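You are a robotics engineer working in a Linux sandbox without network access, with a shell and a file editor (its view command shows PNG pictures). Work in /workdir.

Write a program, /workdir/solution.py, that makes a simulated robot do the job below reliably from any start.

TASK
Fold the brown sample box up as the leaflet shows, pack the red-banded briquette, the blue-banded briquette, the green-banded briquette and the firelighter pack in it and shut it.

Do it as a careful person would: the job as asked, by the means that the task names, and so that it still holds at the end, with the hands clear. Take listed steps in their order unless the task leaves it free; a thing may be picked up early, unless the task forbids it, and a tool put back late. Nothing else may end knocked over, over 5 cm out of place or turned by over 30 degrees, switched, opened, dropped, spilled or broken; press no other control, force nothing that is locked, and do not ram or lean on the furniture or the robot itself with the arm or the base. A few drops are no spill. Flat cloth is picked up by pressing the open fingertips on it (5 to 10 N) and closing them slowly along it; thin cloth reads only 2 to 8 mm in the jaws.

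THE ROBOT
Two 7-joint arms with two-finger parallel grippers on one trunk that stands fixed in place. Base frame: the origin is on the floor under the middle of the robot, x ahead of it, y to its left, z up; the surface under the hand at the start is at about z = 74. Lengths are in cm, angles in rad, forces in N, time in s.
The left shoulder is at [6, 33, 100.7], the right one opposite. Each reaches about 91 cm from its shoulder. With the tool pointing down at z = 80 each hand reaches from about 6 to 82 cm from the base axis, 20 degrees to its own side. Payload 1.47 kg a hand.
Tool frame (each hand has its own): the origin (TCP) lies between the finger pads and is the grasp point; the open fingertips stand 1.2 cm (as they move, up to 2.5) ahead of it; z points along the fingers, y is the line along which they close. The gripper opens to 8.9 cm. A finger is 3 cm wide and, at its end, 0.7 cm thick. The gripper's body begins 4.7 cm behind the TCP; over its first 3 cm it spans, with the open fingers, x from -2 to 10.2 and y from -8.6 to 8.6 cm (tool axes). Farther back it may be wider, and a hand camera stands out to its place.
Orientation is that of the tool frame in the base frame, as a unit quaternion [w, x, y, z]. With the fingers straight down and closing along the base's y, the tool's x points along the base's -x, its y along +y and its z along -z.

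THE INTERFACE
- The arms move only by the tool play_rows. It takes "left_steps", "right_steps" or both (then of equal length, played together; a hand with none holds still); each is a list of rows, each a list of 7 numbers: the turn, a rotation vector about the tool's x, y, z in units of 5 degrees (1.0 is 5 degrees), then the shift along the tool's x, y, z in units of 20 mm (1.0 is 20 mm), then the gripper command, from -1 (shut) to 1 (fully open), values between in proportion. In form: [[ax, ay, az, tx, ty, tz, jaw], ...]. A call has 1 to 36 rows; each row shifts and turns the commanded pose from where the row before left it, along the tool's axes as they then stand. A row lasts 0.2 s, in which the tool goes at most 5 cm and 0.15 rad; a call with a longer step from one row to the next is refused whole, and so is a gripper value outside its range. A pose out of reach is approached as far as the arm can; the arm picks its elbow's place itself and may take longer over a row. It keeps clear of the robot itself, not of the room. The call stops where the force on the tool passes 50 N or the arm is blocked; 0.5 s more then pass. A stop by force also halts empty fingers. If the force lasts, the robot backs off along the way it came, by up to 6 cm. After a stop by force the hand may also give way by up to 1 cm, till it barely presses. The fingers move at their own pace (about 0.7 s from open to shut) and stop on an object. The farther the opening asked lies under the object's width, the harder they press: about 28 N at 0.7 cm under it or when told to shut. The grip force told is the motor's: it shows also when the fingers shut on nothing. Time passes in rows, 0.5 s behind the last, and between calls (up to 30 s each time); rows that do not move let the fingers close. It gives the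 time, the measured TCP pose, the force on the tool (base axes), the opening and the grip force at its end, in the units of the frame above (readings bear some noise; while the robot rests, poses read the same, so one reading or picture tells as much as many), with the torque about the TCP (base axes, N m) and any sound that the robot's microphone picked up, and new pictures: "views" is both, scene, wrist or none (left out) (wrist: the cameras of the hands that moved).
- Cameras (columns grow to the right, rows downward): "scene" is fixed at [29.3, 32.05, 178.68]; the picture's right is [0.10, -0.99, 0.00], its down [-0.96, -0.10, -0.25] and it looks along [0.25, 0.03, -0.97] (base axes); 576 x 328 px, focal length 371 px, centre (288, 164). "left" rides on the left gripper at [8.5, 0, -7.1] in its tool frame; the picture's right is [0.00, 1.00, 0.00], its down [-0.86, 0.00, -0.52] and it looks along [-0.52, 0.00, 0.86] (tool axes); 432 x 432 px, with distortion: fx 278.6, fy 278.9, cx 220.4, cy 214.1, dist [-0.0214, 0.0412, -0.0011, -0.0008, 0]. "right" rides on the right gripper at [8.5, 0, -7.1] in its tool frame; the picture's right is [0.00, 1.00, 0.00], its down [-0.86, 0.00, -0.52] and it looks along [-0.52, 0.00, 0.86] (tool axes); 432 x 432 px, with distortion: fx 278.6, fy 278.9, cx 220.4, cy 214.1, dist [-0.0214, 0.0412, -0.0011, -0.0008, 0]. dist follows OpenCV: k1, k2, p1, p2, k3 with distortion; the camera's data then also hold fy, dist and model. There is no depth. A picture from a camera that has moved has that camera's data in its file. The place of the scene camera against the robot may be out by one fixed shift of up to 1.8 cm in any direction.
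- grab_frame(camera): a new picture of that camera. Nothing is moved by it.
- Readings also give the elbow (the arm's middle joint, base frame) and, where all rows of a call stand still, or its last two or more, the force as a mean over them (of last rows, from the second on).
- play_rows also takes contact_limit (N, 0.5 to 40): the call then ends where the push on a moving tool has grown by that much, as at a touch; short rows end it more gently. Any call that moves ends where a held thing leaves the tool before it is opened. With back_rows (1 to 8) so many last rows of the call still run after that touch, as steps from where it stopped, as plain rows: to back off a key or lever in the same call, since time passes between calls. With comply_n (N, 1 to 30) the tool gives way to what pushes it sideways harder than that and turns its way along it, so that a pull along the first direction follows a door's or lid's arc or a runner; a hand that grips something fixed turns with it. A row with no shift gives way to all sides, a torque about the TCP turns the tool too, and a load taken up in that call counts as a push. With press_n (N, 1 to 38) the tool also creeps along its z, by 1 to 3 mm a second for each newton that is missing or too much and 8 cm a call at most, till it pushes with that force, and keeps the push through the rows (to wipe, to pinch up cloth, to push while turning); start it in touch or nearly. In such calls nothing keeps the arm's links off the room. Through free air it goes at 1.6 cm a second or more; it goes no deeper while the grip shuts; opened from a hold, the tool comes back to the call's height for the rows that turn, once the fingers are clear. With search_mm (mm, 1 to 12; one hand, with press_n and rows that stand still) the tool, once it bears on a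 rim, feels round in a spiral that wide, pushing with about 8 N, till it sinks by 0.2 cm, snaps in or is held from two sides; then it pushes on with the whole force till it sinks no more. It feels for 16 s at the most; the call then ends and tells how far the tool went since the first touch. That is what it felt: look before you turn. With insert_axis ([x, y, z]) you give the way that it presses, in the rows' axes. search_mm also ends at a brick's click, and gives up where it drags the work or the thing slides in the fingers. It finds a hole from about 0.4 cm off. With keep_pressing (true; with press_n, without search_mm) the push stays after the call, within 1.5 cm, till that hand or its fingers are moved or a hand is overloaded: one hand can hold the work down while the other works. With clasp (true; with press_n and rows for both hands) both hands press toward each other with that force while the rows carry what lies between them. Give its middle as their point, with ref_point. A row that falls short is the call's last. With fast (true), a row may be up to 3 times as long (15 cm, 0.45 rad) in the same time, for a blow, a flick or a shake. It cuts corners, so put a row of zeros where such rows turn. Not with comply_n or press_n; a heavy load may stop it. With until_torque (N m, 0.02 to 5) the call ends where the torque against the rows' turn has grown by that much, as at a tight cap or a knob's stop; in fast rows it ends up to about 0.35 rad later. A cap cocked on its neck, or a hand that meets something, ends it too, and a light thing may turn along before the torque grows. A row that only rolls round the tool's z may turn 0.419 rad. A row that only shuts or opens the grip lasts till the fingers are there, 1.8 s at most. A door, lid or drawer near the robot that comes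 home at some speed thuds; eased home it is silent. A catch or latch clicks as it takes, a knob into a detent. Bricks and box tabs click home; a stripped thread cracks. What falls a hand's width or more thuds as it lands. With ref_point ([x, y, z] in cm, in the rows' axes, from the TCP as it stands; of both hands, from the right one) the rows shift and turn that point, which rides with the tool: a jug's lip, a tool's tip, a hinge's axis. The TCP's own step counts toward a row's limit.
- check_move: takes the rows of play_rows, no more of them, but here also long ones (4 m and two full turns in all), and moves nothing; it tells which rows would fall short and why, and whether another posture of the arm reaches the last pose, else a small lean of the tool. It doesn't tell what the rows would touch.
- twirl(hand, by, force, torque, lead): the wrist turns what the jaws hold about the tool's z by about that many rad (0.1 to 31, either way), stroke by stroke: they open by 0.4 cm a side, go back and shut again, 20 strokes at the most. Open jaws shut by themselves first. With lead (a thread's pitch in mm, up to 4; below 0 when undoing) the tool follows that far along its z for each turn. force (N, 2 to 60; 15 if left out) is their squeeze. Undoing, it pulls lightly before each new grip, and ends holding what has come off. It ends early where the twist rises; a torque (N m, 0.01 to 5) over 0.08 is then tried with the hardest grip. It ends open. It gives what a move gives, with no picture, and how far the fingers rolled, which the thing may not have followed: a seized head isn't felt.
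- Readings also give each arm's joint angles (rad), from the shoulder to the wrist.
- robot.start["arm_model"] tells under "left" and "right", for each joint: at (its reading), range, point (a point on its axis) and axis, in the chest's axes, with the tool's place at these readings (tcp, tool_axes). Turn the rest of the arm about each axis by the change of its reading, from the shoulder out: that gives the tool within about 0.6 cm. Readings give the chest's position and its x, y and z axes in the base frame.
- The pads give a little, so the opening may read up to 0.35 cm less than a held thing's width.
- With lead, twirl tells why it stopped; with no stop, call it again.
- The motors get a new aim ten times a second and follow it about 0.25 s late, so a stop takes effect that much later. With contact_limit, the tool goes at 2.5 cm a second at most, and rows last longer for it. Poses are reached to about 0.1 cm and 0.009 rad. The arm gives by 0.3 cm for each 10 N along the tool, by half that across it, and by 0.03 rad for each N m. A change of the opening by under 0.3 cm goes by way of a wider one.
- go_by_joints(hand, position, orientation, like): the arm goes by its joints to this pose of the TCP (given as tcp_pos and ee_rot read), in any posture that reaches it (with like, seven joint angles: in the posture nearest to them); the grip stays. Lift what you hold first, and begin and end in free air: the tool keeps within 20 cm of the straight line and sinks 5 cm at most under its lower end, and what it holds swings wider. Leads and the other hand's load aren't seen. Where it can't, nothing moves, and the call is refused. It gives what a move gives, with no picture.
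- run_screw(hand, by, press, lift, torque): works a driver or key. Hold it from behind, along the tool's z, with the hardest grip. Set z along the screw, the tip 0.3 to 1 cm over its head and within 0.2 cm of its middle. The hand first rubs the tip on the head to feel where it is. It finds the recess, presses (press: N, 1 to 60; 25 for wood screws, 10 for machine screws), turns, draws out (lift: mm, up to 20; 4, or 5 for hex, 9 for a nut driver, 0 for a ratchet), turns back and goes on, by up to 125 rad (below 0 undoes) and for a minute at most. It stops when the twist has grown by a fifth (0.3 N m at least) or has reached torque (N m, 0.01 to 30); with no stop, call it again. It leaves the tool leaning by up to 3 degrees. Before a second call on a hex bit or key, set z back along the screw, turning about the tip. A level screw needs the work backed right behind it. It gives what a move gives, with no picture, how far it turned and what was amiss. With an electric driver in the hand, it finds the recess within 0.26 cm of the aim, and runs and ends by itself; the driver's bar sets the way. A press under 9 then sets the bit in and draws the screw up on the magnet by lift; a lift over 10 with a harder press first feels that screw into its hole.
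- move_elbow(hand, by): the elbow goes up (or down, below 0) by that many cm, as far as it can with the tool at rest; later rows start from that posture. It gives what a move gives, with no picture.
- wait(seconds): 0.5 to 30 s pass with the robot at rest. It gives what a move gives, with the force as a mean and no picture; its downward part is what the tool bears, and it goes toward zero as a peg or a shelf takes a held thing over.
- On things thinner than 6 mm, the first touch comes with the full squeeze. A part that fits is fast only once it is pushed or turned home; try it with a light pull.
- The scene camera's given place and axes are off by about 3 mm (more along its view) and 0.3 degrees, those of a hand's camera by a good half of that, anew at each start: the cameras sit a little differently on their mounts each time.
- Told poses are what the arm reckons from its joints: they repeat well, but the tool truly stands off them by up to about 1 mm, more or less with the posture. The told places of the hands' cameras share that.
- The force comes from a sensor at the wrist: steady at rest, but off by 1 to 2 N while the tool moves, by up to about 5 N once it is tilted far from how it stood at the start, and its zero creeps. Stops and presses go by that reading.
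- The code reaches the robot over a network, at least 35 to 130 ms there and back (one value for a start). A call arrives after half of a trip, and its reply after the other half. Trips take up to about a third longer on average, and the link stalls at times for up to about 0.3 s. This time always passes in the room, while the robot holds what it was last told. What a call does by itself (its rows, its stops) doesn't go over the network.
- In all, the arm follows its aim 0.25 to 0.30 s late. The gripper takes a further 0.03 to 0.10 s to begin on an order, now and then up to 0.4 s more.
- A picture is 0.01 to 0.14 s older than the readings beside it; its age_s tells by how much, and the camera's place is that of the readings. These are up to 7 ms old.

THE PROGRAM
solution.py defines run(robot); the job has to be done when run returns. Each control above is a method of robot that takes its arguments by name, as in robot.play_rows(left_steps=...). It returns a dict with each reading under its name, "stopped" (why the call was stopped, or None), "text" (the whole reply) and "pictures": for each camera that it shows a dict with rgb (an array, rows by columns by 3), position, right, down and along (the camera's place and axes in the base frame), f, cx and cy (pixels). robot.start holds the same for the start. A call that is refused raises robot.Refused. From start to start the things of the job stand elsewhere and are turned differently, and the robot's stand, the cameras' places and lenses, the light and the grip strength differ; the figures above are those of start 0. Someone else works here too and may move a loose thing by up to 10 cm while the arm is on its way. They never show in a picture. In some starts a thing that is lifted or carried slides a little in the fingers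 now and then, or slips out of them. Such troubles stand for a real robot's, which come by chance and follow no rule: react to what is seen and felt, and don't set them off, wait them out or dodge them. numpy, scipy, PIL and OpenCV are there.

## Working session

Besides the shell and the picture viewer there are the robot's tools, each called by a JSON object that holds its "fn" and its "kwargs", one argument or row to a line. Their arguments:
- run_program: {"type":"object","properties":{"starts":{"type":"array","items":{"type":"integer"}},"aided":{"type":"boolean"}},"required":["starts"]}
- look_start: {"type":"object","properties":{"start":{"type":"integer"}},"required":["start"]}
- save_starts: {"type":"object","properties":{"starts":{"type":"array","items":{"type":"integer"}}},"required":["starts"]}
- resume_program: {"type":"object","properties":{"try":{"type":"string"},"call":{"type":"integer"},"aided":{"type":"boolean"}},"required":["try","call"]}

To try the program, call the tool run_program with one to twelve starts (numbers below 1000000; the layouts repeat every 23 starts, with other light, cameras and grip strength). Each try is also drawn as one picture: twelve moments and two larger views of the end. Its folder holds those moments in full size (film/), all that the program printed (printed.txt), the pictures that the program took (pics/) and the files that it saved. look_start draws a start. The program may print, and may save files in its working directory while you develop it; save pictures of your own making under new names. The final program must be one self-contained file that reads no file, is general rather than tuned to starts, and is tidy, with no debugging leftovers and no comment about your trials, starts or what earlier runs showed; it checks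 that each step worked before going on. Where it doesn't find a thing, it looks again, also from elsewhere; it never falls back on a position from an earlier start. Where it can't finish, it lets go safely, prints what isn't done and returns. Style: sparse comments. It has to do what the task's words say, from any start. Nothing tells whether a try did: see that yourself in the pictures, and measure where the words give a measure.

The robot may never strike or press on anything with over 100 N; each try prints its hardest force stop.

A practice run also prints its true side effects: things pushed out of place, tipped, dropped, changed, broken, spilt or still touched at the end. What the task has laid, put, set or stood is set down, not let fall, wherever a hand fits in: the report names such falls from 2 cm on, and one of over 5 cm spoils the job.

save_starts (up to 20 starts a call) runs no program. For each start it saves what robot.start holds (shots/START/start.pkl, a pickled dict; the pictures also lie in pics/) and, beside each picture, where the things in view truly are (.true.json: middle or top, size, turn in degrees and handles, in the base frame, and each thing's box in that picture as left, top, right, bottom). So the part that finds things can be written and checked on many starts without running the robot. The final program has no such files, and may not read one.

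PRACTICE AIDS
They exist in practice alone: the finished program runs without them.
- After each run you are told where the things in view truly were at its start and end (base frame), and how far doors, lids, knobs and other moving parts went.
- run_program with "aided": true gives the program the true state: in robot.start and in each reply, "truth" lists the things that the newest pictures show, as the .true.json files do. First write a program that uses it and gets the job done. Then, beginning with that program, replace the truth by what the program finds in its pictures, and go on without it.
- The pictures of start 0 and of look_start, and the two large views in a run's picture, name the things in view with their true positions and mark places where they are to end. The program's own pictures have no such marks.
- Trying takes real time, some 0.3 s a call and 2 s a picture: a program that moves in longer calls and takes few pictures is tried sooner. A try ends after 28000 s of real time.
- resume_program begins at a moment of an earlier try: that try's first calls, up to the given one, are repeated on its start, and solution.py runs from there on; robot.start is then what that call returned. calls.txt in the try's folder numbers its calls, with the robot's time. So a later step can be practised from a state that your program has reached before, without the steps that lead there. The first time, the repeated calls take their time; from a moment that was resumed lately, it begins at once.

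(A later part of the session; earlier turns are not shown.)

View /workdir/tmp/m.png

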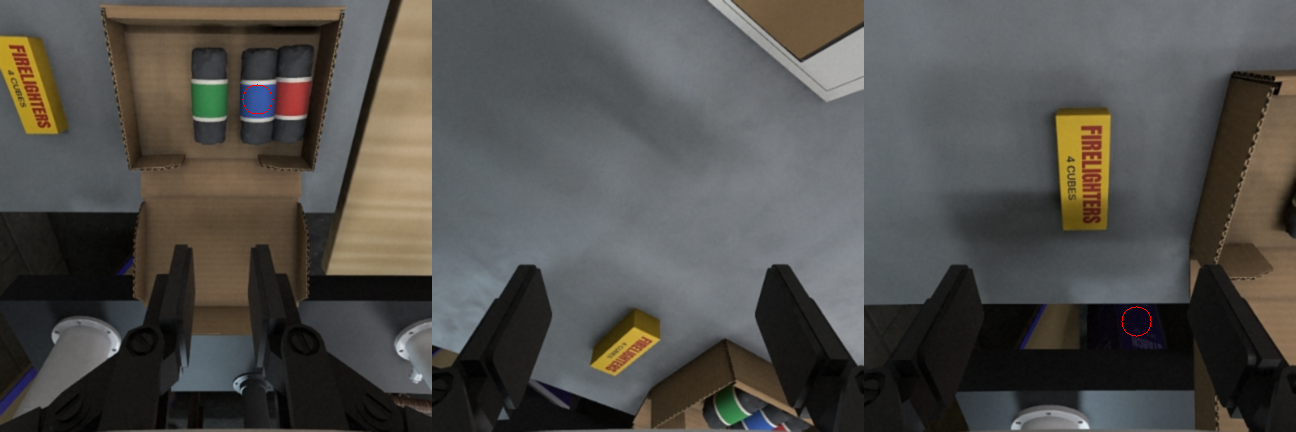

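```bash
cd /workdir && wc -l src/*.py && cat src/a_core.py && cat dev/build.sh dev/final.sh dev/log.sh dev/sub.py
```

```text
  269 src/a_core.py
  328 src/b_see.py
  246 src/c_hands.py
   25 src/d_fold.py
  437 src/e_job.py
 1305 total
import re
from contextlib import suppress
from functools import partial

import cv2
import numpy as np
from scipy import ndimage, optimize
from scipy.spatial.transform import Rotation

HANDS = ("left", "right")
SHOULDER = {"left": np.array([6.0, 33.0]), "right": np.array([6.0, -33.0])}
TABLE = 74.0
OPEN = 8.9
CARD = 0.3
UP = np.array([0.0, 0.0, 1.0])
TIP = np.array([0.0, 0.0, 2.45])
MIDDLE = np.array([0.0, 6.0, 0.0])
GRIP = 1.0
SIDE = {1: "right", -1: "left"}


class Trouble(Exception):
    """A step that did not work out."""


def vec(*values):
    return np.array(values, float)


def sided(s):
    """The hand on this side of the robot, and the other one."""
    return SIDE[s], SIDE[-s]


def unit(v):
    v = np.asarray(v, float)
    return v / np.linalg.norm(v)


def sin(deg):
    return np.sin(np.radians(deg))


def cos(deg):
    return np.cos(np.radians(deg))


def wrap(deg, period=360.0):
    return (deg + period / 2) % period - period / 2


def heading(v):
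    return float(np.degrees(np.arctan2(v[1], v[0])))


def ramp(x, *pairs):
    return float(np.interp(x, *zip(*pairs)))


def turn(axis, deg):
    return Rotation.from_rotvec(unit(axis) * np.radians(deg)).as_matrix()


def axes(z, x):
    """Tool axes with the fingers along z and the camera side toward x."""
    z = unit(z)
    x = unit(np.asarray(x, float) - z * np.dot(x, z))
    return np.column_stack([x, np.cross(z, x), z])


def downward(yaw):
    return axes(-UP, (cos(yaw), sin(yaw), 0))


def tip_reach(width):
    """How far the fingertips stand ahead of the TCP at this opening."""
    return np.sqrt(5.5 ** 2 - (width / 2 - 0.85) ** 2) - 2.98


class Place:
    """A level frame on the table: u across, v along, z up from the table top."""

    def __init__(self, x, y, yaw):
        self.origin, self.yaw, self.R = vec(x, y, TABLE), float(yaw), turn(UP, yaw)

    def point(self, *p):
        return self.origin + self.R @ np.ravel(p)

    def points(self, many):
        return self.origin + many @ self.R.T

    def way(self, *d):
        return self.R @ np.ravel(d)

    def local(self, p):
        return (np.asarray(p) - self.origin) @ self.R

    def tool(self, z, x):
        return axes(self.way(z), self.way(x))

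    def pose(self, where, R, on_tool=(0, 0, 0), width=None):
        """The waypoint that puts a point of the tool at a place in this frame."""
        return self.point(where) - R @ np.asarray(on_tool, float), R, width


class Arms:
    """Turns waypoints into rows and keeps track of the commanded poses."""

    def __init__(self, robot):
        self.robot, self.last, self.heard = robot, robot.start, ""
        self.aim = {h: self.pose(h) for h in HANDS}
        self.gap = {h: float(np.clip(self.width(h), 0, OPEN)) for h in HANDS}
        self.pressed = dict.fromkeys(HANDS, False)

    def pose(self, hand):
        w, x, y, z = self.last[hand + "_ee_rot"]
        return vec(*self.last[hand + "_tcp_pos"]), Rotation.from_quat([x, y, z, w]).as_matrix()

    def force(self, hand):
        return vec(*self.last[hand + "_ft_force"])

    def width(self, hand):
        return float(self.last[hand + "_grip_width"])

    def path(self, hand, way, step=4.0, spin=8.0):
        """One (position, axes, opening) for each row along the waypoints."""
        (p, R), gap, path = self.aim[hand], self.gap[hand], []
        for point in way:
            P = p if point[0] is None else np.asarray(point[0], float)
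            Q = R if point[1] is None else point[1]
            goal = gap if len(point) < 3 or point[2] is None else point[2]
            twist = Rotation.from_matrix(R.T @ Q).as_rotvec()
            n = int(np.ceil(max(np.linalg.norm(P - p) / step, np.degrees(np.linalg.norm(twist)) / spin,
                                abs(goal - gap) / 2.5, 1) - 1e-6))
            for t in np.arange(1, n + 1) / n:
                path.append((p + (P - p) * t, R @ Rotation.from_rotvec(twist * t).as_matrix(), gap + (goal - gap) * t))
            p, R, gap = P, Q, goal
        return path

    def rows(self, hand, path):
        (p, R), rows = self.aim[hand], []
        for P, Q, gap in path:
            twist = np.degrees(Rotation.from_matrix(R.T @ Q).as_rotvec())
            rows.append([float(a) for a in (*twist / 5, *(P - p) @ R / 2, np.clip(gap / OPEN * 2 - 1, -1, 1))])
            p, R = P, Q
        return rows

    def play(self, paths, carrying=False, **options):
        """Plays paths for one or both hands; returns why they were stopped, or None."""
        while any(paths.values()):
            n = min(36, max(map(len, paths.values())))
            part = {h: (p + [p[-1]] * n)[:n] for h, p in paths.items() if p}
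            self.note(self.robot.play_rows(**{h + "_steps": self.rows(h, p) for h, p in part.items()}, **options))
            stopped = self.last["stopped"]
            row = re.search(r"row (\d+)", stopped or "")
            done = min(n, int(row[1])) if row else n
            for hand, path in part.items():
                p, R, self.gap[hand] = path[done - 1]
                miss, load = np.linalg.norm(p - self.pose(hand)[0]), np.linalg.norm(self.force(hand))
                adrift = self.last["stopped"] or "press_n" in options or (miss > 0.25 and load < 2)
                self.aim[hand] = self.pose(hand) if adrift else (p, R)
                if not (stopped or "press_n" in options or self.pressed[hand]) and miss > 1.8 + 0.09 * load:
                    self.aim[hand] = self.pose(hand)
                    stopped = f"the {hand} hand fell {miss:.1f} cm short"
                self.pressed[hand] = "press_n" in options
            if not stopped:
                paths = {h: p[n:] for h, p in paths.items()}
            elif "held thing left" in stopped and not carrying:
                paths = {h: self.path(h, (part[h] + paths[h][n:])[done - 1:], 4.9, 8.5) for h in part}
            else:
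                return stopped
        return None

    def note(self, reply):
        self.last = reply
        self.heard += reply["text"]

    def move(self, hand, *way, step=4.0, spin=8.0, **options):
        stopped = self.play({hand: self.path(hand, way, step, spin)}, **options)
        if stopped:
            raise Trouble(stopped)

    def shift(self, hand, by, width=None, **options):
        self.move(hand, (self.aim[hand][0] + by, None, width), **options)

    def rest(self, hand, rows=3, width=None, **options):
        self.move(hand, *[(None, None, self.gap[hand] if width is None else width)] * rows, **options)

    def ease(self, hand, *way, limit=5.0, **options):
        """Moves slowly where nothing should be in the way."""
        self.move(hand, *way, step=0.5, contact_limit=limit, **options)

    def touch(self, hand, by, limit=3.0, step=0.2):
        """Feels along a line; tells whether something was met."""
        path = self.path(hand, [(self.aim[hand][0] + by, None)], step)
        return bool(self.play({hand: path}, contact_limit=limit))

    def joints(self, hand):
        return vec(*self.last[hand + "_joint angles"])

    def posture(self, hand, p, R):
        """Joint angles for a pose, with the elbow upright over the line from shoulder to wrist."""
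        model, side = self.robot.start["arm_model"][hand], -1 if hand == "left" else 1
        chest, frame = vec(*self.last["chest position"]), np.array(self.last["chest axes"])
        bearing = heading(p[:2] - 15 * R[:2, 2] - SHOULDER[hand])
        seed = np.radians([side * bearing, 0, 0, 100, 0, 90, side * wrap(bearing - self.lean(R)[1])])

        def error(q):
            P, Q = vec(*model["tcp"]), Rotation.from_matrix(np.transpose(model["tool_axes"]))
            for axis, point, angle in list(zip(model["axis"], model["point"], q - model["at"]))[::-1]:
                spin = Rotation.from_rotvec(vec(*axis) * angle)
                P, Q = spin.apply(P - point) + point, spin * Q
            return np.r_[P - frame @ (p - chest), 20 * (Q * Rotation.from_matrix(frame @ R).inv()).as_rotvec(), q[2]]

        low, high = np.transpose(model["range"]) + [[0.1], [-0.1]]
        return optimize.least_squares(error, np.clip(seed, low + 0.01, high - 0.01), bounds=(low, high), max_nfev=40).x

    def straighten(self, hand, p, R):
        """Goes by joints to a pose in free air, unless the arm is there in a good posture."""
        like = self.posture(hand, p, R)
        if np.abs(like - self.joints(hand)).max() > 0.45 or np.linalg.norm(p - self.pose(hand)[0]) > 1.0:
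            x, y, z, w = Rotation.from_matrix(R).as_quat()
            try:
                self.note(self.robot.go_by_joints(hand=hand, position=p.tolist(), orientation=[w, x, y, z],
                                                  like=like.tolist()))
            except self.robot.Refused:
                return
            self.aim[hand] = self.pose(hand)

    @staticmethod
    def lean(R):
        """A tool's tilt from straight down, and the yaw of its camera."""
        lean = Rotation.align_vectors([R[:, 2]], [-UP])[0]
        return lean.as_rotvec(), heading(lean.inv().apply(R[:, 0]))

    def across(self, hand, P, Q):
        """Waypoints straight to a pose, rolling the way that the wrist allows."""
        p, R = self.aim[hand]
        (lean0, yaw0), (lean1, yaw1) = self.lean(R), self.lean(Q)
        near0 = heading(p[:2] - 15 * R[:2, 2] - SHOULDER[hand])
        near0 += np.degrees(self.joints(hand)[6]) * (1 if hand == "left" else -1)
        near1 = heading(P[:2] - 15 * Q[:2, 2] - SHOULDER[hand])
        yaw0, yaw1 = near0 + wrap(yaw0 - near0), near1 + wrap(yaw1 - near1)
        angle = np.hypot(yaw1 - yaw0, np.degrees(np.linalg.norm(lean1 - lean0)))
        n = int(np.ceil(max(np.linalg.norm(P - p) / 4.5, angle / 7.8, 1)))
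        return [(p + (P - p) * t, Rotation.from_rotvec(lean0 + (lean1 - lean0) * t).as_matrix()
                 @ downward(yaw0 + (yaw1 - yaw0) * t)) for t in np.arange(1, n + 1) / n]

    def travel(self, hand, goal, height=14.0, **options):
        """Up, across at no less than this height, and down to a waypoint."""
        (p, R), (P, Q), width = self.aim[hand], goal[:2], goal[2] if len(goal) > 2 else None
        top = vec(P[0], P[1], max(P[2], TABLE + height))

        def go(way):
            stopped = self.play({hand: self.path(hand, way, 4.6, 8.4)}, **options)
            if stopped and ("short" not in stopped or self.pose(hand)[0][2] < TABLE + 9):
                raise Trouble(stopped)
            return stopped

        if p[2] < TABLE + height - 0.1:
            go([(vec(p[0], p[1], TABLE + height), R)])
        stopped = go(self.across(hand, top, Q) + [(top, Q, width)])
        self.straighten(hand, top, Q)
        if np.linalg.norm(P - self.aim[hand][0]) > 0.05 or stopped:
            self.move(hand, (top, Q, width), (P, Q), **options)

    def picture(self, camera):
        self.note(self.robot.wait(seconds=0.5))
        return self.robot.grab_frame(camera=camera)["pictures"][camera]
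#!/bin/bash
# build.sh LAST [VERBOSE [run-prefix step]...]
cd /workdir; python3 - "$@" <<'P'
import sys,glob,json,re
a=sys.argv[1:]; s=''.join(open(f).read() for f in sorted(glob.glob('src/*.py'))); S=[]
for r,k in zip(a[2::2],a[3::2]):
    d=glob.glob(f'runs/{r}*')[0]; S+=[x for x in map(json.loads,open(d+'/states.txt')) if x['step']==int(k)][:1]
    c=[l.rstrip()[:60] for l in open(d+'/calls.txt') if re.search(r'\b%.1f\b'%S[-1]['clock'],l)]; print(d,S[-1]['clock'],c)
open('solution.py','w').write(s+f"\nLAST={a[0]}; VERBOSE={a[1] if len(a)>1 else 0}; STATE={S!r}\n"+open('dev/dbg2.py').read())
P
python3 -m py_compile solution.py; date
#!/bin/bash
cd /workdir; cat src/*.py > solution.py; python3 -m py_compile solution.py; wc -l solution.py; date
#!/bin/bash
# log.sh [n last runs]
cd /workdir; date; for d in $(ls -d runs/* | sort -t/ -k2 -n | tail -${1:-1}); do echo "## $d"; grep -E "${G:-.}" $d/log.txt | sed -E '/===/ s/ (RS|LS|LFE|RFE|FW|WT|IW|LBE|RBE)=(8[5-9]|9[0-5])\b//g' | cut -c1-${W:-200} | tail -${T:-300}; tail -2 $d/printed.txt 2>/dev/null | cut -c1-200; done
J='src/e_job.py'; H='src/c_hands.py'; A='src/a_core.py'; B='src/b_see.py'; D='dev/dbg2.py'
def sub(f,a,b):
    s=open(f).read(); assert s.count(a)==1,(f,s.count(a),a); open(f,'w').write(s.replace(a,b))
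```

```bash
cd /workdir && cat src/b_see.py
```

```text
def whole(*half):
    return [*half, *[(-u, v) for u, v in reversed(half)]]


def blank_panels():
    """For each panel of the flat blank: its parent, a point of its crease, the way into it, its outline."""
    panels = {
        "base": (None, (0, 0), (0, 1), whole((10.15, -7.4), (10.15, 7.4))),
        "front wall": ("base", (0, -7.4), (0, -1), whole((10.15, -12.32), (10.15, -7.4))),
        "wall top": ("front wall", (0, -12.32), (0, -1), whole((9.85, -12.99), (9.85, -12.32))),
        "inner wall": ("wall top", (0, -12.99), (0, -1), whole((9.65, -17.6), (9.85, -12.99))),
        "back wall": ("base", (0, 7.4), (0, 1), whole((10.15, 7.4), (10.15, 12.32))),
        "lid": ("back wall", (0, 12.32), (0, 1), whole((9.68, 12.32), (9.68, 26.18))),
        "flap": ("lid", (0, 26.18), (0, 1), whole((9.05, 26.18), (8.1, 30.15))),
    }
    for s, name in ((1, "right"), (-1, "left")):
        def mirrored(*outline):
            return [(s * u, v) for u, v in outline]
        side = name + " side"
        panels[side] = "base", (s * 10.15, 0), (s, 0), mirrored((10.15, -7.07), (15.07, -7.07), (15.07, 7.07), (10.15, 7.07))
        for e, end, length in ((-1, "front", 12.95), (1, "back", 12.6)):
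            panels[f"{name} {end} ear"] = side, (0, e * 7.07), (0, e), mirrored(
                (10.35, e * 7.07), (14.9, e * 7.07), (14.9, e * (length - 1.9)), (13.9, e * length), (10.35, e * length))
        panels[name + " wing"] = "lid", (s * 9.68, 0), (s, 0), mirrored(
            (9.68, 12.8), (10.7, 13.05), (11.8, 13.9), (12.8, 15.25), (13.6, 17.5), (13.9, 19.5), (13.8, 23.8), (9.68, 25.4))
        panels[name + " tab"] = "inner wall", (0, -17.6), (0, -1), mirrored((3.85, -17.6), (7.25, -17.6), (7.05, -17.9), (4.05, -17.9))
    return panels


PANELS = blank_panels()
ITEMS = {"red-banded briquette": (9.5, 3.5, 3.5, "red"), "blue-banded briquette": (9.5, 3.5, 3.5, "blue"),
         "green-banded briquette": (9.5, 3.5, 3.5, "green"), "firelighter pack": (9.0, 3.6, 2.6, "yellow")}


def folded(folds):
    """For each panel the 4x4 matrix from the flat blank to its place at these crease angles."""
    moves = {}
    for name, (parent, crease, way, _) in PANELS.items():
        move, pivot = np.eye(4), vec(*crease, CARD / 2)
        if folds.get(name):
            move[:3, :3] = turn((way[1], -way[0], 0), folds[name])
            move[:3, 3] = pivot - move[:3, :3] @ pivot
        moves[name] = moves[parent] @ move if parent else move
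    return moves


def moved(move, points):
    return points @ move[:3, :3].T + move[:3, 3]


def solids(box, folds):
    """The corners of each panel in the base frame."""
    return [box.points(moved(move, vec(*[(u, v, z) for u, v in PANELS[name][3] for z in (0, CARD)])))
            for name, move in folded(folds).items()]


def block(xs, ys, zs):
    return vec(*[(x, y, z) for x in xs for y in ys for z in zs])


def footprint(place):
    return place.points(block((-4.75, 4.75), (-1.8, 1.8), (0,)))


def gripper(width, whole_hand):
    """Convex shapes round the fingers and their body, in the tool frame; for a whole hand, camera and wrist too."""
    half, tip = width / 2, tip_reach(width)
    shapes = [block((-2.1, 3.5), (-5.2, 5.2), (-4.6, -7))]
    for s in (-1, 1):
        pad = block((-1.6, 1.6), (s * half, s * (half + 1.3)), (tip, tip - 4.3))
        knuckle = block((-1.9, 1.9), (s * half / 2, s * (half + 5.1)), (tip - 6.1, -7))
        shapes += [pad, np.vstack([pad[1::2], knuckle])]
    if whole_hand:
        shapes += [block((-5.5, 11), (-5.2, 5.2), (-5.5, -12)), block((-5.5, 5.5), (-5.5, 5.5), (-12, -30))]
    return shapes


def clearance(shapes):
    """A function that tells how far a convex shape on the table stays from all of these."""
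    def raster(outlines):
        mask = np.zeros((500, 700), np.uint8)
        for corners in outlines:
            cv2.fillConvexPoly(mask, cv2.convexHull(np.int32((corners[:, 1::-1] + (35, 0)) * 40)), 1, shift=3)
        return mask > 0

    distance = ndimage.distance_transform_edt(~raster(shapes)) / 5 if shapes else np.full((500, 700), 99.0)
    return lambda shape: distance[raster([shape])].min(initial=99.0)


class Shot:
    """A picture from a hand's camera, with the robot's own parts masked."""

    def __init__(self, picture, mount):
        self.data, self.mount = picture, mount
        self.rgb = cv2.GaussianBlur(np.asarray(picture["rgb"], np.float32), (0, 0), 0.7)
        self.clear = np.ones(self.rgb.shape[:2], bool)
        self.logs, self.redness = np.log(self.rgb + 12), self.rgb[..., 0] - self.rgb[..., 2]
        self.warmth, self.light = self.logs[..., 0] - self.logs[..., 2], self.logs.mean(2)

    def camera(self):
        """Place and axes, corrected by the mount's shift and turn."""
        frame = vec(*[self.data[k] for k in ("right", "down", "along")])
        return self.data["position"] + self.mount[:3] @ frame, Rotation.from_rotvec(self.mount[3:]).as_matrix() @ frame

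    def project(self, points):
        place, frame = self.camera()
        seen = (points - place) @ frame.T
        x, y = np.moveaxis(seen[..., :2] / np.maximum(seen[..., 2:], 0.5), -1, 0)
        k1, k2, p1, p2, k3 = self.data.get("dist", np.zeros(5))
        r = np.minimum(x * x + y * y, 1.4)
        gain = 1 + r * (k1 + r * (k2 + r * k3))
        a, b = np.clip(x, -1, 1), np.clip(y, -1, 1)
        x, y = x * gain + 2 * p1 * a * b + p2 * (r + 2 * a * a), y * gain + 2 * p2 * a * b + p1 * (r + 2 * b * b)
        return np.stack([self.data["f"] * x + self.data["cx"] - 0.5,
                         self.data.get("fy", self.data["f"]) * y + self.data["cy"] - 0.5], -1)

    def cover(self, shapes, scale=1):
        """The mask of convex shapes, each given by its corners."""
        mask = np.zeros(np.multiply(self.clear.shape, scale), np.uint8)
        for corners in shapes:
            if np.max((corners - self.data["position"]) @ self.data["along"]) < 1:
                continue
            pixels = np.clip((self.project(corners) + 0.5) * scale - 0.5, -2e4, 2e4)
            cv2.fillConvexPoly(mask, cv2.convexHull(np.int32(pixels * 8)), 1, shift=3)
        return mask > 0

    def hide(self, shapes):
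        self.clear &= ~ndimage.binary_dilation(self.cover(shapes), iterations=3)

    def read(self, image, pixels):
        """An image's values at these pixels; NaN where nothing can be seen."""
        at = np.moveaxis(pixels[..., ::-1], -1, 0)
        return ndimage.map_coordinates(np.where(self.clear, image, np.nan), at, order=1, cval=np.nan)

    def at(self, image, points):
        return self.read(image, self.project(points))


class Rim:
    """Points on the outline that the box shows in a picture, and where the picture has that outline."""

    def __init__(self, shot, box, folds):
        self.shot, self.parts, normals = shot, {}, []
        mask = shot.cover(solids(box, folds), 2)
        for name, move in folded(folds).items():
            corners = vec(*[(u, v, 0) for u, v in PANELS[name][3]])
            flat, along = [], []
            for a, b in zip(corners, np.roll(corners, -1, 0)):
                n = max(1, int(np.linalg.norm(b - a) / 0.6))
                flat += [a + (b - a) * (k + 0.5) / n for k in range(n)]
                along += [unit(b - a) * 0.1] * n
            low, high, ahead = (shot.project(box.points(moved(move, flat + shift)))
                                for shift in (0 * UP, CARD * UP, np.array(along)))
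            normal = (ahead - low)[:, ::-1] * (1, -1)
            normal /= np.linalg.norm(normal, axis=1, keepdims=True) + 1e-9
            normal *= np.sign(np.sum(normal * (low - low.mean(0)), 1))[:, None]
            upper = np.sum((high - low) * normal, 1) > 0
            pixels = np.where(upper[:, None], high, low)
            free = np.ones(len(flat), bool)
            for reach in (1.2, 4):
                at = ((pixels + reach * normal + 0.5) * 2 - 0.5)[:, ::-1].T
                free &= ~ndimage.map_coordinates(mask, at, order=0, cval=0)
            self.parts[name] = (flat + CARD * upper[:, None] * UP)[free]
            normals.append(normal[free])
        self.normals = np.concatenate(normals)

    def points(self, folds):
        return np.concatenate([moved(move, self.parts[name]) for name, move in folded(folds).items()])

    def match(self, box, folds, reach):
        """Finds the nearest step from card to background across each point."""
        pixels = self.shot.project(box.points(self.points(folds)))
        steps = np.arange(-reach - 3, reach + 3.1, 0.5)
        across = pixels[:, None] + steps[:, None] * self.normals[:, None]
        drop, linear = (profile[:, :-6] - profile[:, 6:] for profile in
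                        (self.shot.read(image, across) for image in (self.shot.warmth, self.shot.redness)))
        steps = steps[3:-3]
        self.visible = np.isfinite(drop[:, np.abs(steps) < 1.1]).all(1)
        best = np.argmax(np.minimum(np.nan_to_num(drop), 0.45) * (1 - 0.4 * np.abs(steps) / reach), 1)
        self.found = self.visible & (drop[np.arange(len(best)), best] > 0.13)
        linear = np.nan_to_num(linear) * (np.abs(steps - steps[best][:, None]) < 4.1)
        weights = np.clip(linear - 0.55 * linear.max(1, keepdims=True), 0, None) + 1e-9
        self.edges = pixels + (weights @ steps / weights.sum(1))[:, None] * self.normals

    def misses(self, box, folds):
        pixels = self.shot.project(box.points(self.points(folds)))
        return np.sum((pixels - self.edges) * self.normals, 1)[self.found]


def search_box(shots, box, folds, reach, swing, step=1.0, count=3):
    """Places within reach and swing of a guess whose outline has most card inside and least outside."""
    shifts = np.mgrid[-reach:reach + 0.1:step, -reach:reach + 0.1:step, 0:1].reshape(3, -1).T
    yaws = box.yaw + np.arange(-swing, swing + 0.1, 3 * step)
    scores = np.zeros((len(yaws), len(shifts)))
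    for shot in shots:
        rim = Rim(shot, box, folds)
        points, normals = rim.points(folds)[::4], rim.normals[::4]
        here = shot.project(box.points(points))
        out = np.stack([np.sum((shot.project(box.points(points + d)) - here) * normals, 1) for d in np.eye(3)], 1) * (1, 1, 0)
        out *= step / (np.linalg.norm(out, axis=1, keepdims=True) + 1e-9)
        for k, yaw in enumerate(yaws):
            turned = Place(*box.origin[:2], yaw)
            inner, outer = (shot.at(shot.warmth, turned.points(points + s * out) + shifts[:, None]) for s in (-1, 1))
            scores[k] += np.nansum(np.clip(inner - outer, -0.35, 0.35), 1)
    places = []
    for _ in range(count):
        k, i = np.unravel_index(np.argmax(scores), scores.shape)
        places.append(Place(*(box.origin + shifts[i])[:2], yaws[k]))
        scores[np.ix_(np.abs(wrap(yaws - yaws[k])) < 7 * step, np.linalg.norm(shifts - shifts[i], axis=1) < 3 * step)] = -np.inf
    return places


class Fit:
    """The box's place and its loose creases, fitted to the outline in some pictures."""

    def __init__(self, shots, box, folds, loose=(), mounts=(), held=False, reaches=(12, 7, 4, 3)):
        first = np.r_[box.origin[:2], box.yaw, [folds.get(name, 0) for name in loose], np.ravel(mounts)]
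        spread = np.r_[(0.12, 0.12, 0.35) if held else (5, 5, 15), np.full(len(loose), 8.0),
                       np.tile([0.05, 0.05, 0.07, 0.001, 0.001, 0.001], len(mounts))]
        prior = np.r_[first[:3 + len(loose)], np.zeros(6 * len(mounts))]

        def misses(x):
            self.box, self.folds = Place(*x[:3]), {**folds, **dict(zip(loose, x[3:]))}
            for mount, values in zip(mounts, x[3 + len(loose):].reshape(-1, 6)):
                mount[:] = values
            return np.concatenate([rim.misses(self.box, self.folds) for rim in rims] + [(x - prior) / spread])

        x, rims = first, []
        for reach in reaches:
            misses(x)
            rims = [Rim(shot, self.box, self.folds) for shot in shots]
            for rim in rims:
                rim.match(self.box, self.folds, reach)
            result = optimize.least_squares(misses, x, loss="cauchy", f_scale=reach / 4, x_scale=spread, max_nfev=12)
            x = result.x
        self.hits = int(np.sum(np.abs(misses(x)[:-len(x)]) < 1.2))
        self.share = self.hits / max(1, sum(rim.visible.sum() for rim in rims))
        doubt = np.sqrt(np.diag(np.linalg.pinv(result.jac.T @ result.jac)))
        self.sure = self.share > 0.45 and self.hits > 30 and (held or np.all(doubt[:3] < (0.15, 0.15, 0.4)))
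        self.doubt = doubt


def gauge(shot, box, folds, name):
    """The angle of a crease that covers most card and least else; of equally good ones, the nearest to that expected."""
    angles = np.arange(-40 if "ear" in name else 0, 111, 5)
    covers = np.array([shot.cover(solids(box, {**folds, name: angle})) & shot.clear for angle in angles])
    if covers.all(0).sum() < 500:
        return folds[name]
    warmth, light = (image - np.median(image[covers.all(0)]) for image in (shot.warmth, shot.light))
    cardlike = np.clip(np.minimum((warmth + 0.3) * 10, (light + 1.0) * 5), -1, 1)
    scores = vec(*[cardlike[cover].sum() for cover in covers])
    good = angles[scores >= scores.max() - 0.08 * np.ptp(scores) - 20]
    return float(good[np.argmin(np.abs(good - folds[name]))])


def grid(us, vs, z=0.0):
    return np.stack(np.broadcast_arrays(us[:, None], vs[None], z), -1)


def find_corner(shots):
    """The front right corner of the grey table, from the steps in brightness at its two edges."""
    def edge(frame, across, along, flip):
        points = frame.points(grid(across, along)[..., [1, 0, 2] if flip else [0, 1, 2]])
        light = np.concatenate([shot.at(shot.light, points) for shot in shots], 1)
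        rise = np.clip(light[4:] - light[:-4], 0, 0.9) ** 2
        score = np.nansum(rise, 1) / (np.isfinite(rise).sum(1) + 30)
        weights = np.clip(score - 0.7 * score.max(), 0, None) * (np.abs(across - across[np.argmax(score) + 2]) < 1)[2:-2]
        return score.max(), weights @ across[2:-2] / (weights.sum() + 1e-9)

    def corner(yaw):
        frame = Place(0, 0, yaw)
        front, x = edge(frame, np.arange(22, 52, 0.2), np.arange(5, 65, 1.0), False)
        right, y = edge(frame, np.arange(-22, 12, 0.2), np.arange(x + 1, x + 50, 1.0), True)
        return min(front, right), (front + right) * (1 - 0.05 * abs(yaw) ** 0.5), Place(*frame.point(x, y, 0)[:2], yaw)

    weaker, _, place = max(map(corner, np.arange(-6, 6.1, 1.0)), key=lambda found: found[1])
    return place if weaker > 0.1 else None


def find_item(shot, name, table, white):
    """The place of a briquette or the pack on the table, its u along the thing; None if it isn't seen whole."""
    cell, half = 0.2, ITEMS[name][2] / 2
    ground = table.points(grid(np.arange(-3, 55, cell), np.arange(0, 85, cell), half))
    pixels = shot.project(ground)
    logs = np.stack([shot.read(shot.logs[..., k], pixels) for k in range(3)], -1)
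    seen = np.isfinite(logs[..., 0])
    if seen.sum() < 2000:
        return None
    r, g, b = np.moveaxis(np.nan_to_num(logs - white), -1, 0)
    yellow = ndimage.binary_opening((g - b > 0.65) & (r - g < 0.5) & (r > g), iterations=2)
    mask = {"red": (r - np.maximum(g, b) > 0.55) & (g - b < 0.3), "green": g - np.maximum(r, b) > 0.25,
            "blue": b - np.maximum(r, g) > 0.3, "yellow": yellow}[ITEMS[name][3]]
    is_pack = mask is yellow
    mask = ndimage.binary_closing(mask, iterations=4) if is_pack else ndimage.binary_opening(mask, iterations=2)
    labels, count = ndimage.label(ndimage.binary_fill_holes(mask))
    areas = ndimage.sum(labels > 0, labels, range(1, count + 1)) * cell ** 2
    if not count or not (20 < areas.max() < 90 if is_pack else 6 < areas.max() < 28):
        return None
    blob = labels == np.argmax(areas) + 1
    if not seen[ndimage.binary_dilation(blob, iterations=2)].all():
        return None
    if is_pack:
        hull = cv2.convexHull(np.float32(ground[blob][:, :2]))
        centre, size, angle = cv2.minAreaRect(hull)
        return Place(*centre, angle if size[0] > size[1] else angle + 90)
    centre, lengths, whiteness = ground[blob].mean(0), np.arange(-5.2, 5.25, 0.1), shot.logs.min(2)
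    rims = np.interp(np.abs(lengths[10:-10]), (1.55, 1.95, 2.35), (0, 1, 0))
    rims, ends = rims / rims.sum() - 1 / len(rims), np.r_[-4:-2.3:0.2, 2.4:4.1:0.2]

    def match(yaw):
        """How well the band's white rims and the flanks of the dark ends fit this direction."""
        place = Place(*centre[:2], yaw)
        _, v, z = place.local(shot.camera()[0]) - half * UP

        def surface(image, along, arc, radius):
            arc = np.arctan2(v, z) + arc
            return shot.at(image, place.points(grid(along, radius * np.sin(arc), half + radius * np.cos(arc))))

        white = surface(whiteness, lengths, np.linspace(-1, 1, 9), half)
        scores = np.correlate(np.nan_to_num(white - np.nanmean(white)).mean(1), rims, "valid")
        shift = (np.argmax(scores) - 10) * 0.1
        inner, outer = (surface(shot.light, ends + shift, vec(-1.57, 1.57), half + d) for d in (-0.3, 0.2))
        flanks = np.nan_to_num(np.clip(outer - inner, -0.4, 0.4)).mean()
        return scores.max() + 1.5 * flanks, Place(*place.point(shift, 0, 0)[:2], yaw)

    return max(map(match, range(0, 180, 2)), key=lambda found: found[0])[1]
```

```bash
cd /workdir && cat src/c_hands.py
```

```text
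class Sight:
    """Keeps track of the table, the box, its creases and the things to pack."""

    def __init__(self, robot):
        self.arms, self.mounts = Arms(robot), dict(zip(HANDS, np.zeros((2, 6))))
        self.table = self.box = self.white = self.corner_shots = None
        self.folds, self.fast, self.items = {}, set(), {}
        self.holding, self.carried = dict.fromkeys(HANDS), None

    def shot(self, hand):
        shot = Shot(self.arms.picture(hand), self.mounts[hand])
        for h in HANDS:
            p, R = self.arms.pose(h)
            load = [block((-5.5, 5.5), (-2.1, 2.1), (-0.8, 3.8))] if h == "left" and self.carried else []
            shot.hide([p + corners @ R.T for corners in gripper(np.clip(self.arms.width(h), 0, OPEN), h != hand) + load])
        return shot

    def view(self, hand, point, yaw=0.0, width=None):
        """A picture from above a point, or from as near to it as the arm reaches well."""
        out = point[:2] - SHOULDER[hand]
        point = vec(*SHOULDER[hand] + unit(out) * np.clip(np.linalg.norm(out), 28, 66), point[2])
        self.arms.travel(hand, (point, downward(yaw), width), min(18, point[2] - TABLE))
        return self.shot(hand)

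    def hide_wood(self, shot):
        """Masks the table beside the grey one, which may have the colour of card."""
        shot.hide([self.table.points(block((x, x + 10), (-16, 0.3), (0,))) for x in range(-20, 60, 10)])

    def survey(self):
        """Finds the table's corner and the blank."""
        shots = [self.shot(hand) for hand in HANDS]
        for x, y in ((42, 0), (54, 10), (34, -10), (None, None)):
            self.table = find_corner(shots)
            guesses = search_box(shots, Place(50, 18, -90), {}, 24, 180, 2, 4)
            fit = max((Fit(shots, box, {}, reaches=(20, 12, 7, 4)) for box in guesses), key=lambda fit: fit.hits)
            if self.table and fit.hits > 50 and fit.share > 0.3:
                self.box, self.corner_shots = fit.box, shots
                self.note_items(shots[0])
                return
            if x is not None:
                shots = [self.view("left", vec(x, y + 42, 106)), self.view("right", vec(x, y, 106))]
        raise Trouble("the table or the blank was not found")

    def calibrate(self, hand):
        """Finds how a camera sits on its mount, from the flat blank seen in three directions."""
        point, mount = self.box.point(0, 4, 24), self.mounts[hand]
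        bearing = heading(point[:2] - SHOULDER[hand])
        shots = [self.view(hand, point, bearing + yaw, OPEN) for yaw in (115, 0, -115)]
        for shot in shots:
            self.hide_wood(shot)
        fit = Fit(shots, self.box, {}, mounts=[mount])
        if fit.share < 0.6 or np.abs(mount).max() > 0.9:
            mount[:] = 0
            raise Trouble("the pictures of the blank disagree")
        self.box, self.table = fit.box, find_corner(self.corner_shots) or self.table

    def fit(self, shot, creases=()):
        """Brings the box's place and folds up to date from a picture; tells whether that was possible."""
        def near(box, **options):
            folds = dict(self.folds)
            for name in creases:
                folds[name] = gauge(shot, box, folds, name)
            return Fit([shot], box, folds, [name for name in folds if name not in self.fast], **options)

        self.hide_wood(shot)
        fit = near(self.box, held=any(self.holding.values()))
        if not fit.sure:
            guesses = search_box([shot], self.box, self.folds, 14, 45)
            fit = max((near(box, reaches=(20, 12, 7, 4)) for box in guesses), key=lambda fit: fit.hits)
        if fit.sure:
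            self.box, self.folds = fit.box, fit.folds
        return fit.sure

    def look(self, hand, u, v, creases=(), yaw=0.0, height=23.0, width=None):
        """Finds the box from above a place on it, or else from higher up."""
        aside = 1 if hand == "left" else -1
        for shift in ((0, 0, 0), (-6, 2 * aside, 7), (7, 5 * aside, 9)):
            shot = self.view(hand, self.box.point(u, v, height) + shift, yaw, width)
            if self.fit(shot, creases):
                return shot
        raise Trouble("the box was not found")

    def check(self, hand, u, v, name, expected, least, **options):
        """Makes sure that a crease has stayed folded."""
        self.folds[name] = expected
        self.look(hand, u, v, [name], **options)
        if self.folds[name] < least:
            raise Trouble(f"the {name} stands at {self.folds[name]:.0f} degrees")

    def note_items(self, shot):
        """Notes the things that a picture of the left hand shows, and returns their names."""
        if self.white is None:
            bare = self.table.points(grid(np.arange(2, 35), np.arange(35, 75)))
            self.white = vec(*[np.nanmedian(shot.at(shot.logs[..., k], bare)) for k in range(3)])
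        seen = {name: place for name in ITEMS if (place := find_item(shot, name, self.table, self.white))}
        self.items.update(seen)
        return set(seen)

    def find(self, name):
        """Looks for a thing from one place after the other."""
        spots = [self.items[name].origin] if name in self.items else []
        spots += [self.box.origin] + [self.table.point(x, y, 0) for x, y in ((10, 48), (30, 50), (14, 70), (30, 22), (8, 5))]
        for spot in spots:
            if name in self.note_items(self.view("left", spot + 27 * UP, width=OPEN)):
                return
        raise Trouble(f"the {name} was not found")


class Hands(Sight):
    """Holds and moves the box and the things to pack."""

    def release(self, hand):
        hold, self.holding[hand] = self.holding[hand], None
        if hold in ("side", "front wall"):
            self.arms.shift(hand, 0.4 * UP)
            self.arms.rest(hand, 2, width=3.5)
        if hold == "lid":
            self.fast.discard("back wall")
        if hold:
            self.arms.shift(hand, 8 * UP)

    def park(self, hand):
        self.release(hand)
        self.arms.travel(hand, (self.table.point(6, 54 if hand == "left" else -12, 22), downward(0)), 16)

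    def withdraw(self):
        """Takes both hands back along their fingers and out of the way."""
        for hand in sorted(HANDS, key=lambda hand: bool(self.holding[hand])):
            p, R = self.arms.aim[hand] = self.arms.pose(hand)
            if not self.holding[hand] and p[2] < TABLE + 16:
                gripping = self.arms.width(hand) > self.arms.gap[hand] + 0.2 and not (hand == "left" and self.carried)
                self.arms.rest(hand, 2, width=self.arms.width(hand) + 1.5 if gripping else None)
                self.arms.play({hand: self.arms.path(hand, [(p - 7 * R[:, 2], R)], 1.5)})
            self.park(hand)

    def bear_down(self, hand, hold, force, depth=1.6, width=None):
        if not self.arms.touch(hand, -depth * UP):
            raise Trouble("the box was not felt")
        self.holding[hand] = hold
        self.arms.rest(hand, 7, width=width, press_n=force, keep_pressing=True)

    def press(self, hand, where, R, force, width=0.0):
        """Holds the box down with the fingertips."""
        def at(lift):
            return self.box.pose(where + lift * UP, R, (0, 0, tip_reach(width)), width)

        self.release(hand)
        self.arms.travel(hand, at(max(6.5 - where[2], 2)), 10)
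        self.arms.ease(hand, at(0.9))
        self.bear_down(hand, "press", force)

    def pinch(self, hand, wall, where, camera, width, lean=(0, 0, 0)):
        """Takes an upright wall between the fingers, their tips pressing on the table or the base."""
        def at(offset, z, w):
            return self.box.pose(vec(*where, z) + offset, self.box.tool(-UP, camera), (0, 0, tip_reach(w)), w)

        self.release(hand)
        self.arms.travel(hand, at(lean, 6.5, width), 10)
        self.arms.ease(hand, at(lean, 1.0, width))
        self.arms.move(hand, *[at(0, 0.9, 1.2 if wall == "side" else 1.6)] * 2, step=1.5)
        self.bear_down(hand, wall, 12, 1.2, width=0)
        if abs(self.arms.width(hand) - (0.2 if wall == "side" else 0.95)) > 0.35:
            raise Trouble(f"the {wall} is not between the fingers")

    def carry(self, hand, goal, twist, pitch=0.0, **options):
        """Takes the pinched box to a place, tipped about its front edge if the lid has to clear something."""
        box, edge, (p, R) = self.box, vec(0, -7.55, 0), self.arms.pose(hand)
        self.arms.aim[hand] = p, R

        def at(t, tip):
            place, tilt = Place(*(box.origin + (goal.origin - box.origin) * t)[:2], box.yaw + twist * t), turn((1, 0, 0), tip)
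            return place.point(edge + tilt @ (box.local(p) - edge) + min(0.5, tip / 10) * UP), place.R @ tilt @ box.R.T @ R

        shares = np.linspace(0, 1, int(abs(twist) / 6) + 2)
        self.box = goal
        self.arms.move(hand, at(0, pitch / 2), *[at(t, pitch) for t in shares], at(1, pitch / 2), at(1, 0), step=2, **options)
        self.arms.rest(hand, 6, press_n=12, keep_pressing=True)

    def drag(self, where, goal):
        """Draws a point of the blank along under the pressed fingertips; it slips, so the hand goes farther."""
        way, twist = goal.point(where) - self.box.point(where), goal.yaw - self.box.yaw
        stroke, bearing = 1.25 * way + 0.3 * unit(way), heading(self.box.point(where)[:2] - SHOULDER["left"])
        R = downward(bearing + wrap(heading(way) - bearing, 180) - twist / 2)
        self.press("left", self.box.local(self.box.point(where) - (stroke - way) / 2) + CARD * UP, R, 8, OPEN)
        p, R = self.arms.pose("left")
        self.arms.move("left", (p + stroke, turn(UP, twist) @ R), step=1.2, spin=3, press_n=8, keep_pressing=True)
        self.release("left")
        self.box = goal

    def grasp_yaw(self, name):
        bearing = heading(self.items[name].origin[:2] - SHOULDER["left"])
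        return bearing + wrap(self.items[name].yaw - bearing, 180)

    def locate(self, name):
        """Takes a close look at a thing, from where the hand would go down to it."""
        for _ in range(4):
            if name not in self.items:
                self.find(name)
            before = self.items[name]
            if name not in self.note_items(self.view("left", before.point(0, 0, 14), self.grasp_yaw(name), OPEN)):
                self.find(name)
            elif np.linalg.norm(self.items[name].origin - before.origin) < 2.5:
                return
        raise Trouble(f"the {name} does not lie still")

    def pick(self, name):
        """Takes a thing by its middle."""
        place, R = self.items[name], downward(self.grasp_yaw(name))
        room = clearance([footprint(other) for other in self.items.values() if other is not place])
        width = next((w for w in (6.5, 5.8, 5.2, 4.8) if all(
            room(place.points(block((-1.5, 1.5), (s * w / 2, s * (w / 2 + 1.2)), (0,)))) > 0.4 for s in (-1, 1))), 4.4)

        def at(lift, w):
            return place.point(0, 0, GRIP + lift + tip_reach(w)), R, w

        self.arms.travel("left", at(5, width), 10)
        self.arms.ease("left", at(0.3, width), limit=4)
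        self.arms.move("left", at(0, 4.2), *[(None, None, 2.5)] * 3)
        if abs(self.arms.width("left") - ITEMS[name][1]) > 0.35:
            raise Trouble(f"the {name} is not between the fingers")
        self.carried = name

    def still_carried(self):
        if self.carried and self.arms.width("left") < 3.0:
            self.carried = None
        return bool(self.carried)

    def put(self, place, floor, sweep=0.0):
        """Sets the carried thing down; just over the floor it may first sweep sideways, to roll a neighbour away."""
        def at(lift):
            return place.point(0, 0, floor + GRIP + lift + tip_reach(3.5)), downward(place.yaw)

        self.arms.travel("left", at(6), 9.5, carrying=True)
        if not self.still_carried():
            raise Trouble("the thing has slipped out")
        self.arms.ease("left", at(1.2), limit=4, carrying=True)
        if sweep:
            self.arms.touch("left", place.way(0, sweep + 0.75 * np.sign(sweep), 0), 6, 0.4)
            self.arms.shift("left", place.way(0, -0.75 * np.sign(sweep), 0), step=0.4)
        if not self.arms.touch("left", -2 * UP, 4, 0.3):
            raise Trouble("nothing was felt under the thing")
        self.arms.rest("left", 3, width=self.arms.width("left") + 0.7)
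        self.items[self.carried], self.carried = Place(*self.arms.pose("left")[0][:2], place.yaw), None
        self.arms.shift("left", 7 * UP, step=1.5)
```

```bash
cd /workdir && cat src/d_fold.py
```

```text
class Flap:
    """A panel that swings about a crease from `flat` toward `up`, pushed from behind by shut fingers."""

    def __init__(self, box, crease, flat, length, camera, up=UP):
        self.box, self.crease, self.length = box, vec(*crease), length
        self.flat, self.up, self.camera = vec(*flat), vec(*up), vec(*camera)

    def ways(self, angle):
        """Along the panel, and out of its back."""
        return self.flat * cos(angle) + self.up * sin(angle), self.flat * sin(angle) - self.up * cos(angle)

    def finger(self, angle, tilt, depth, slide=0.0, clear=0.0):
        """The waypoint for this angle, with the tip `depth` past the edge and `slide` toward the camera."""
        along, back = self.ways(angle)
        z = -self.up * cos(tilt) - self.flat * sin(tilt)
        ahead = self.up * sin(tilt) - self.flat * cos(tilt)
        if angle + tilt < 90:
            tip = self.length * along + CARD / 2 * back + depth * z - 1.2 * ahead
        else:
            corners = [0.6 * ahead, -0.6 * ahead, 1.2 * ahead - 1.05 * z, -1.2 * ahead - 1.05 * z]
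            tip = (self.length - depth) * along + (CARD / 2 - min(c @ back for c in corners)) * back
        where = self.crease + tip + slide * self.camera + clear * self.flat
        return self.box.pose(where, self.box.tool(z, self.camera), TIP, 0)
```

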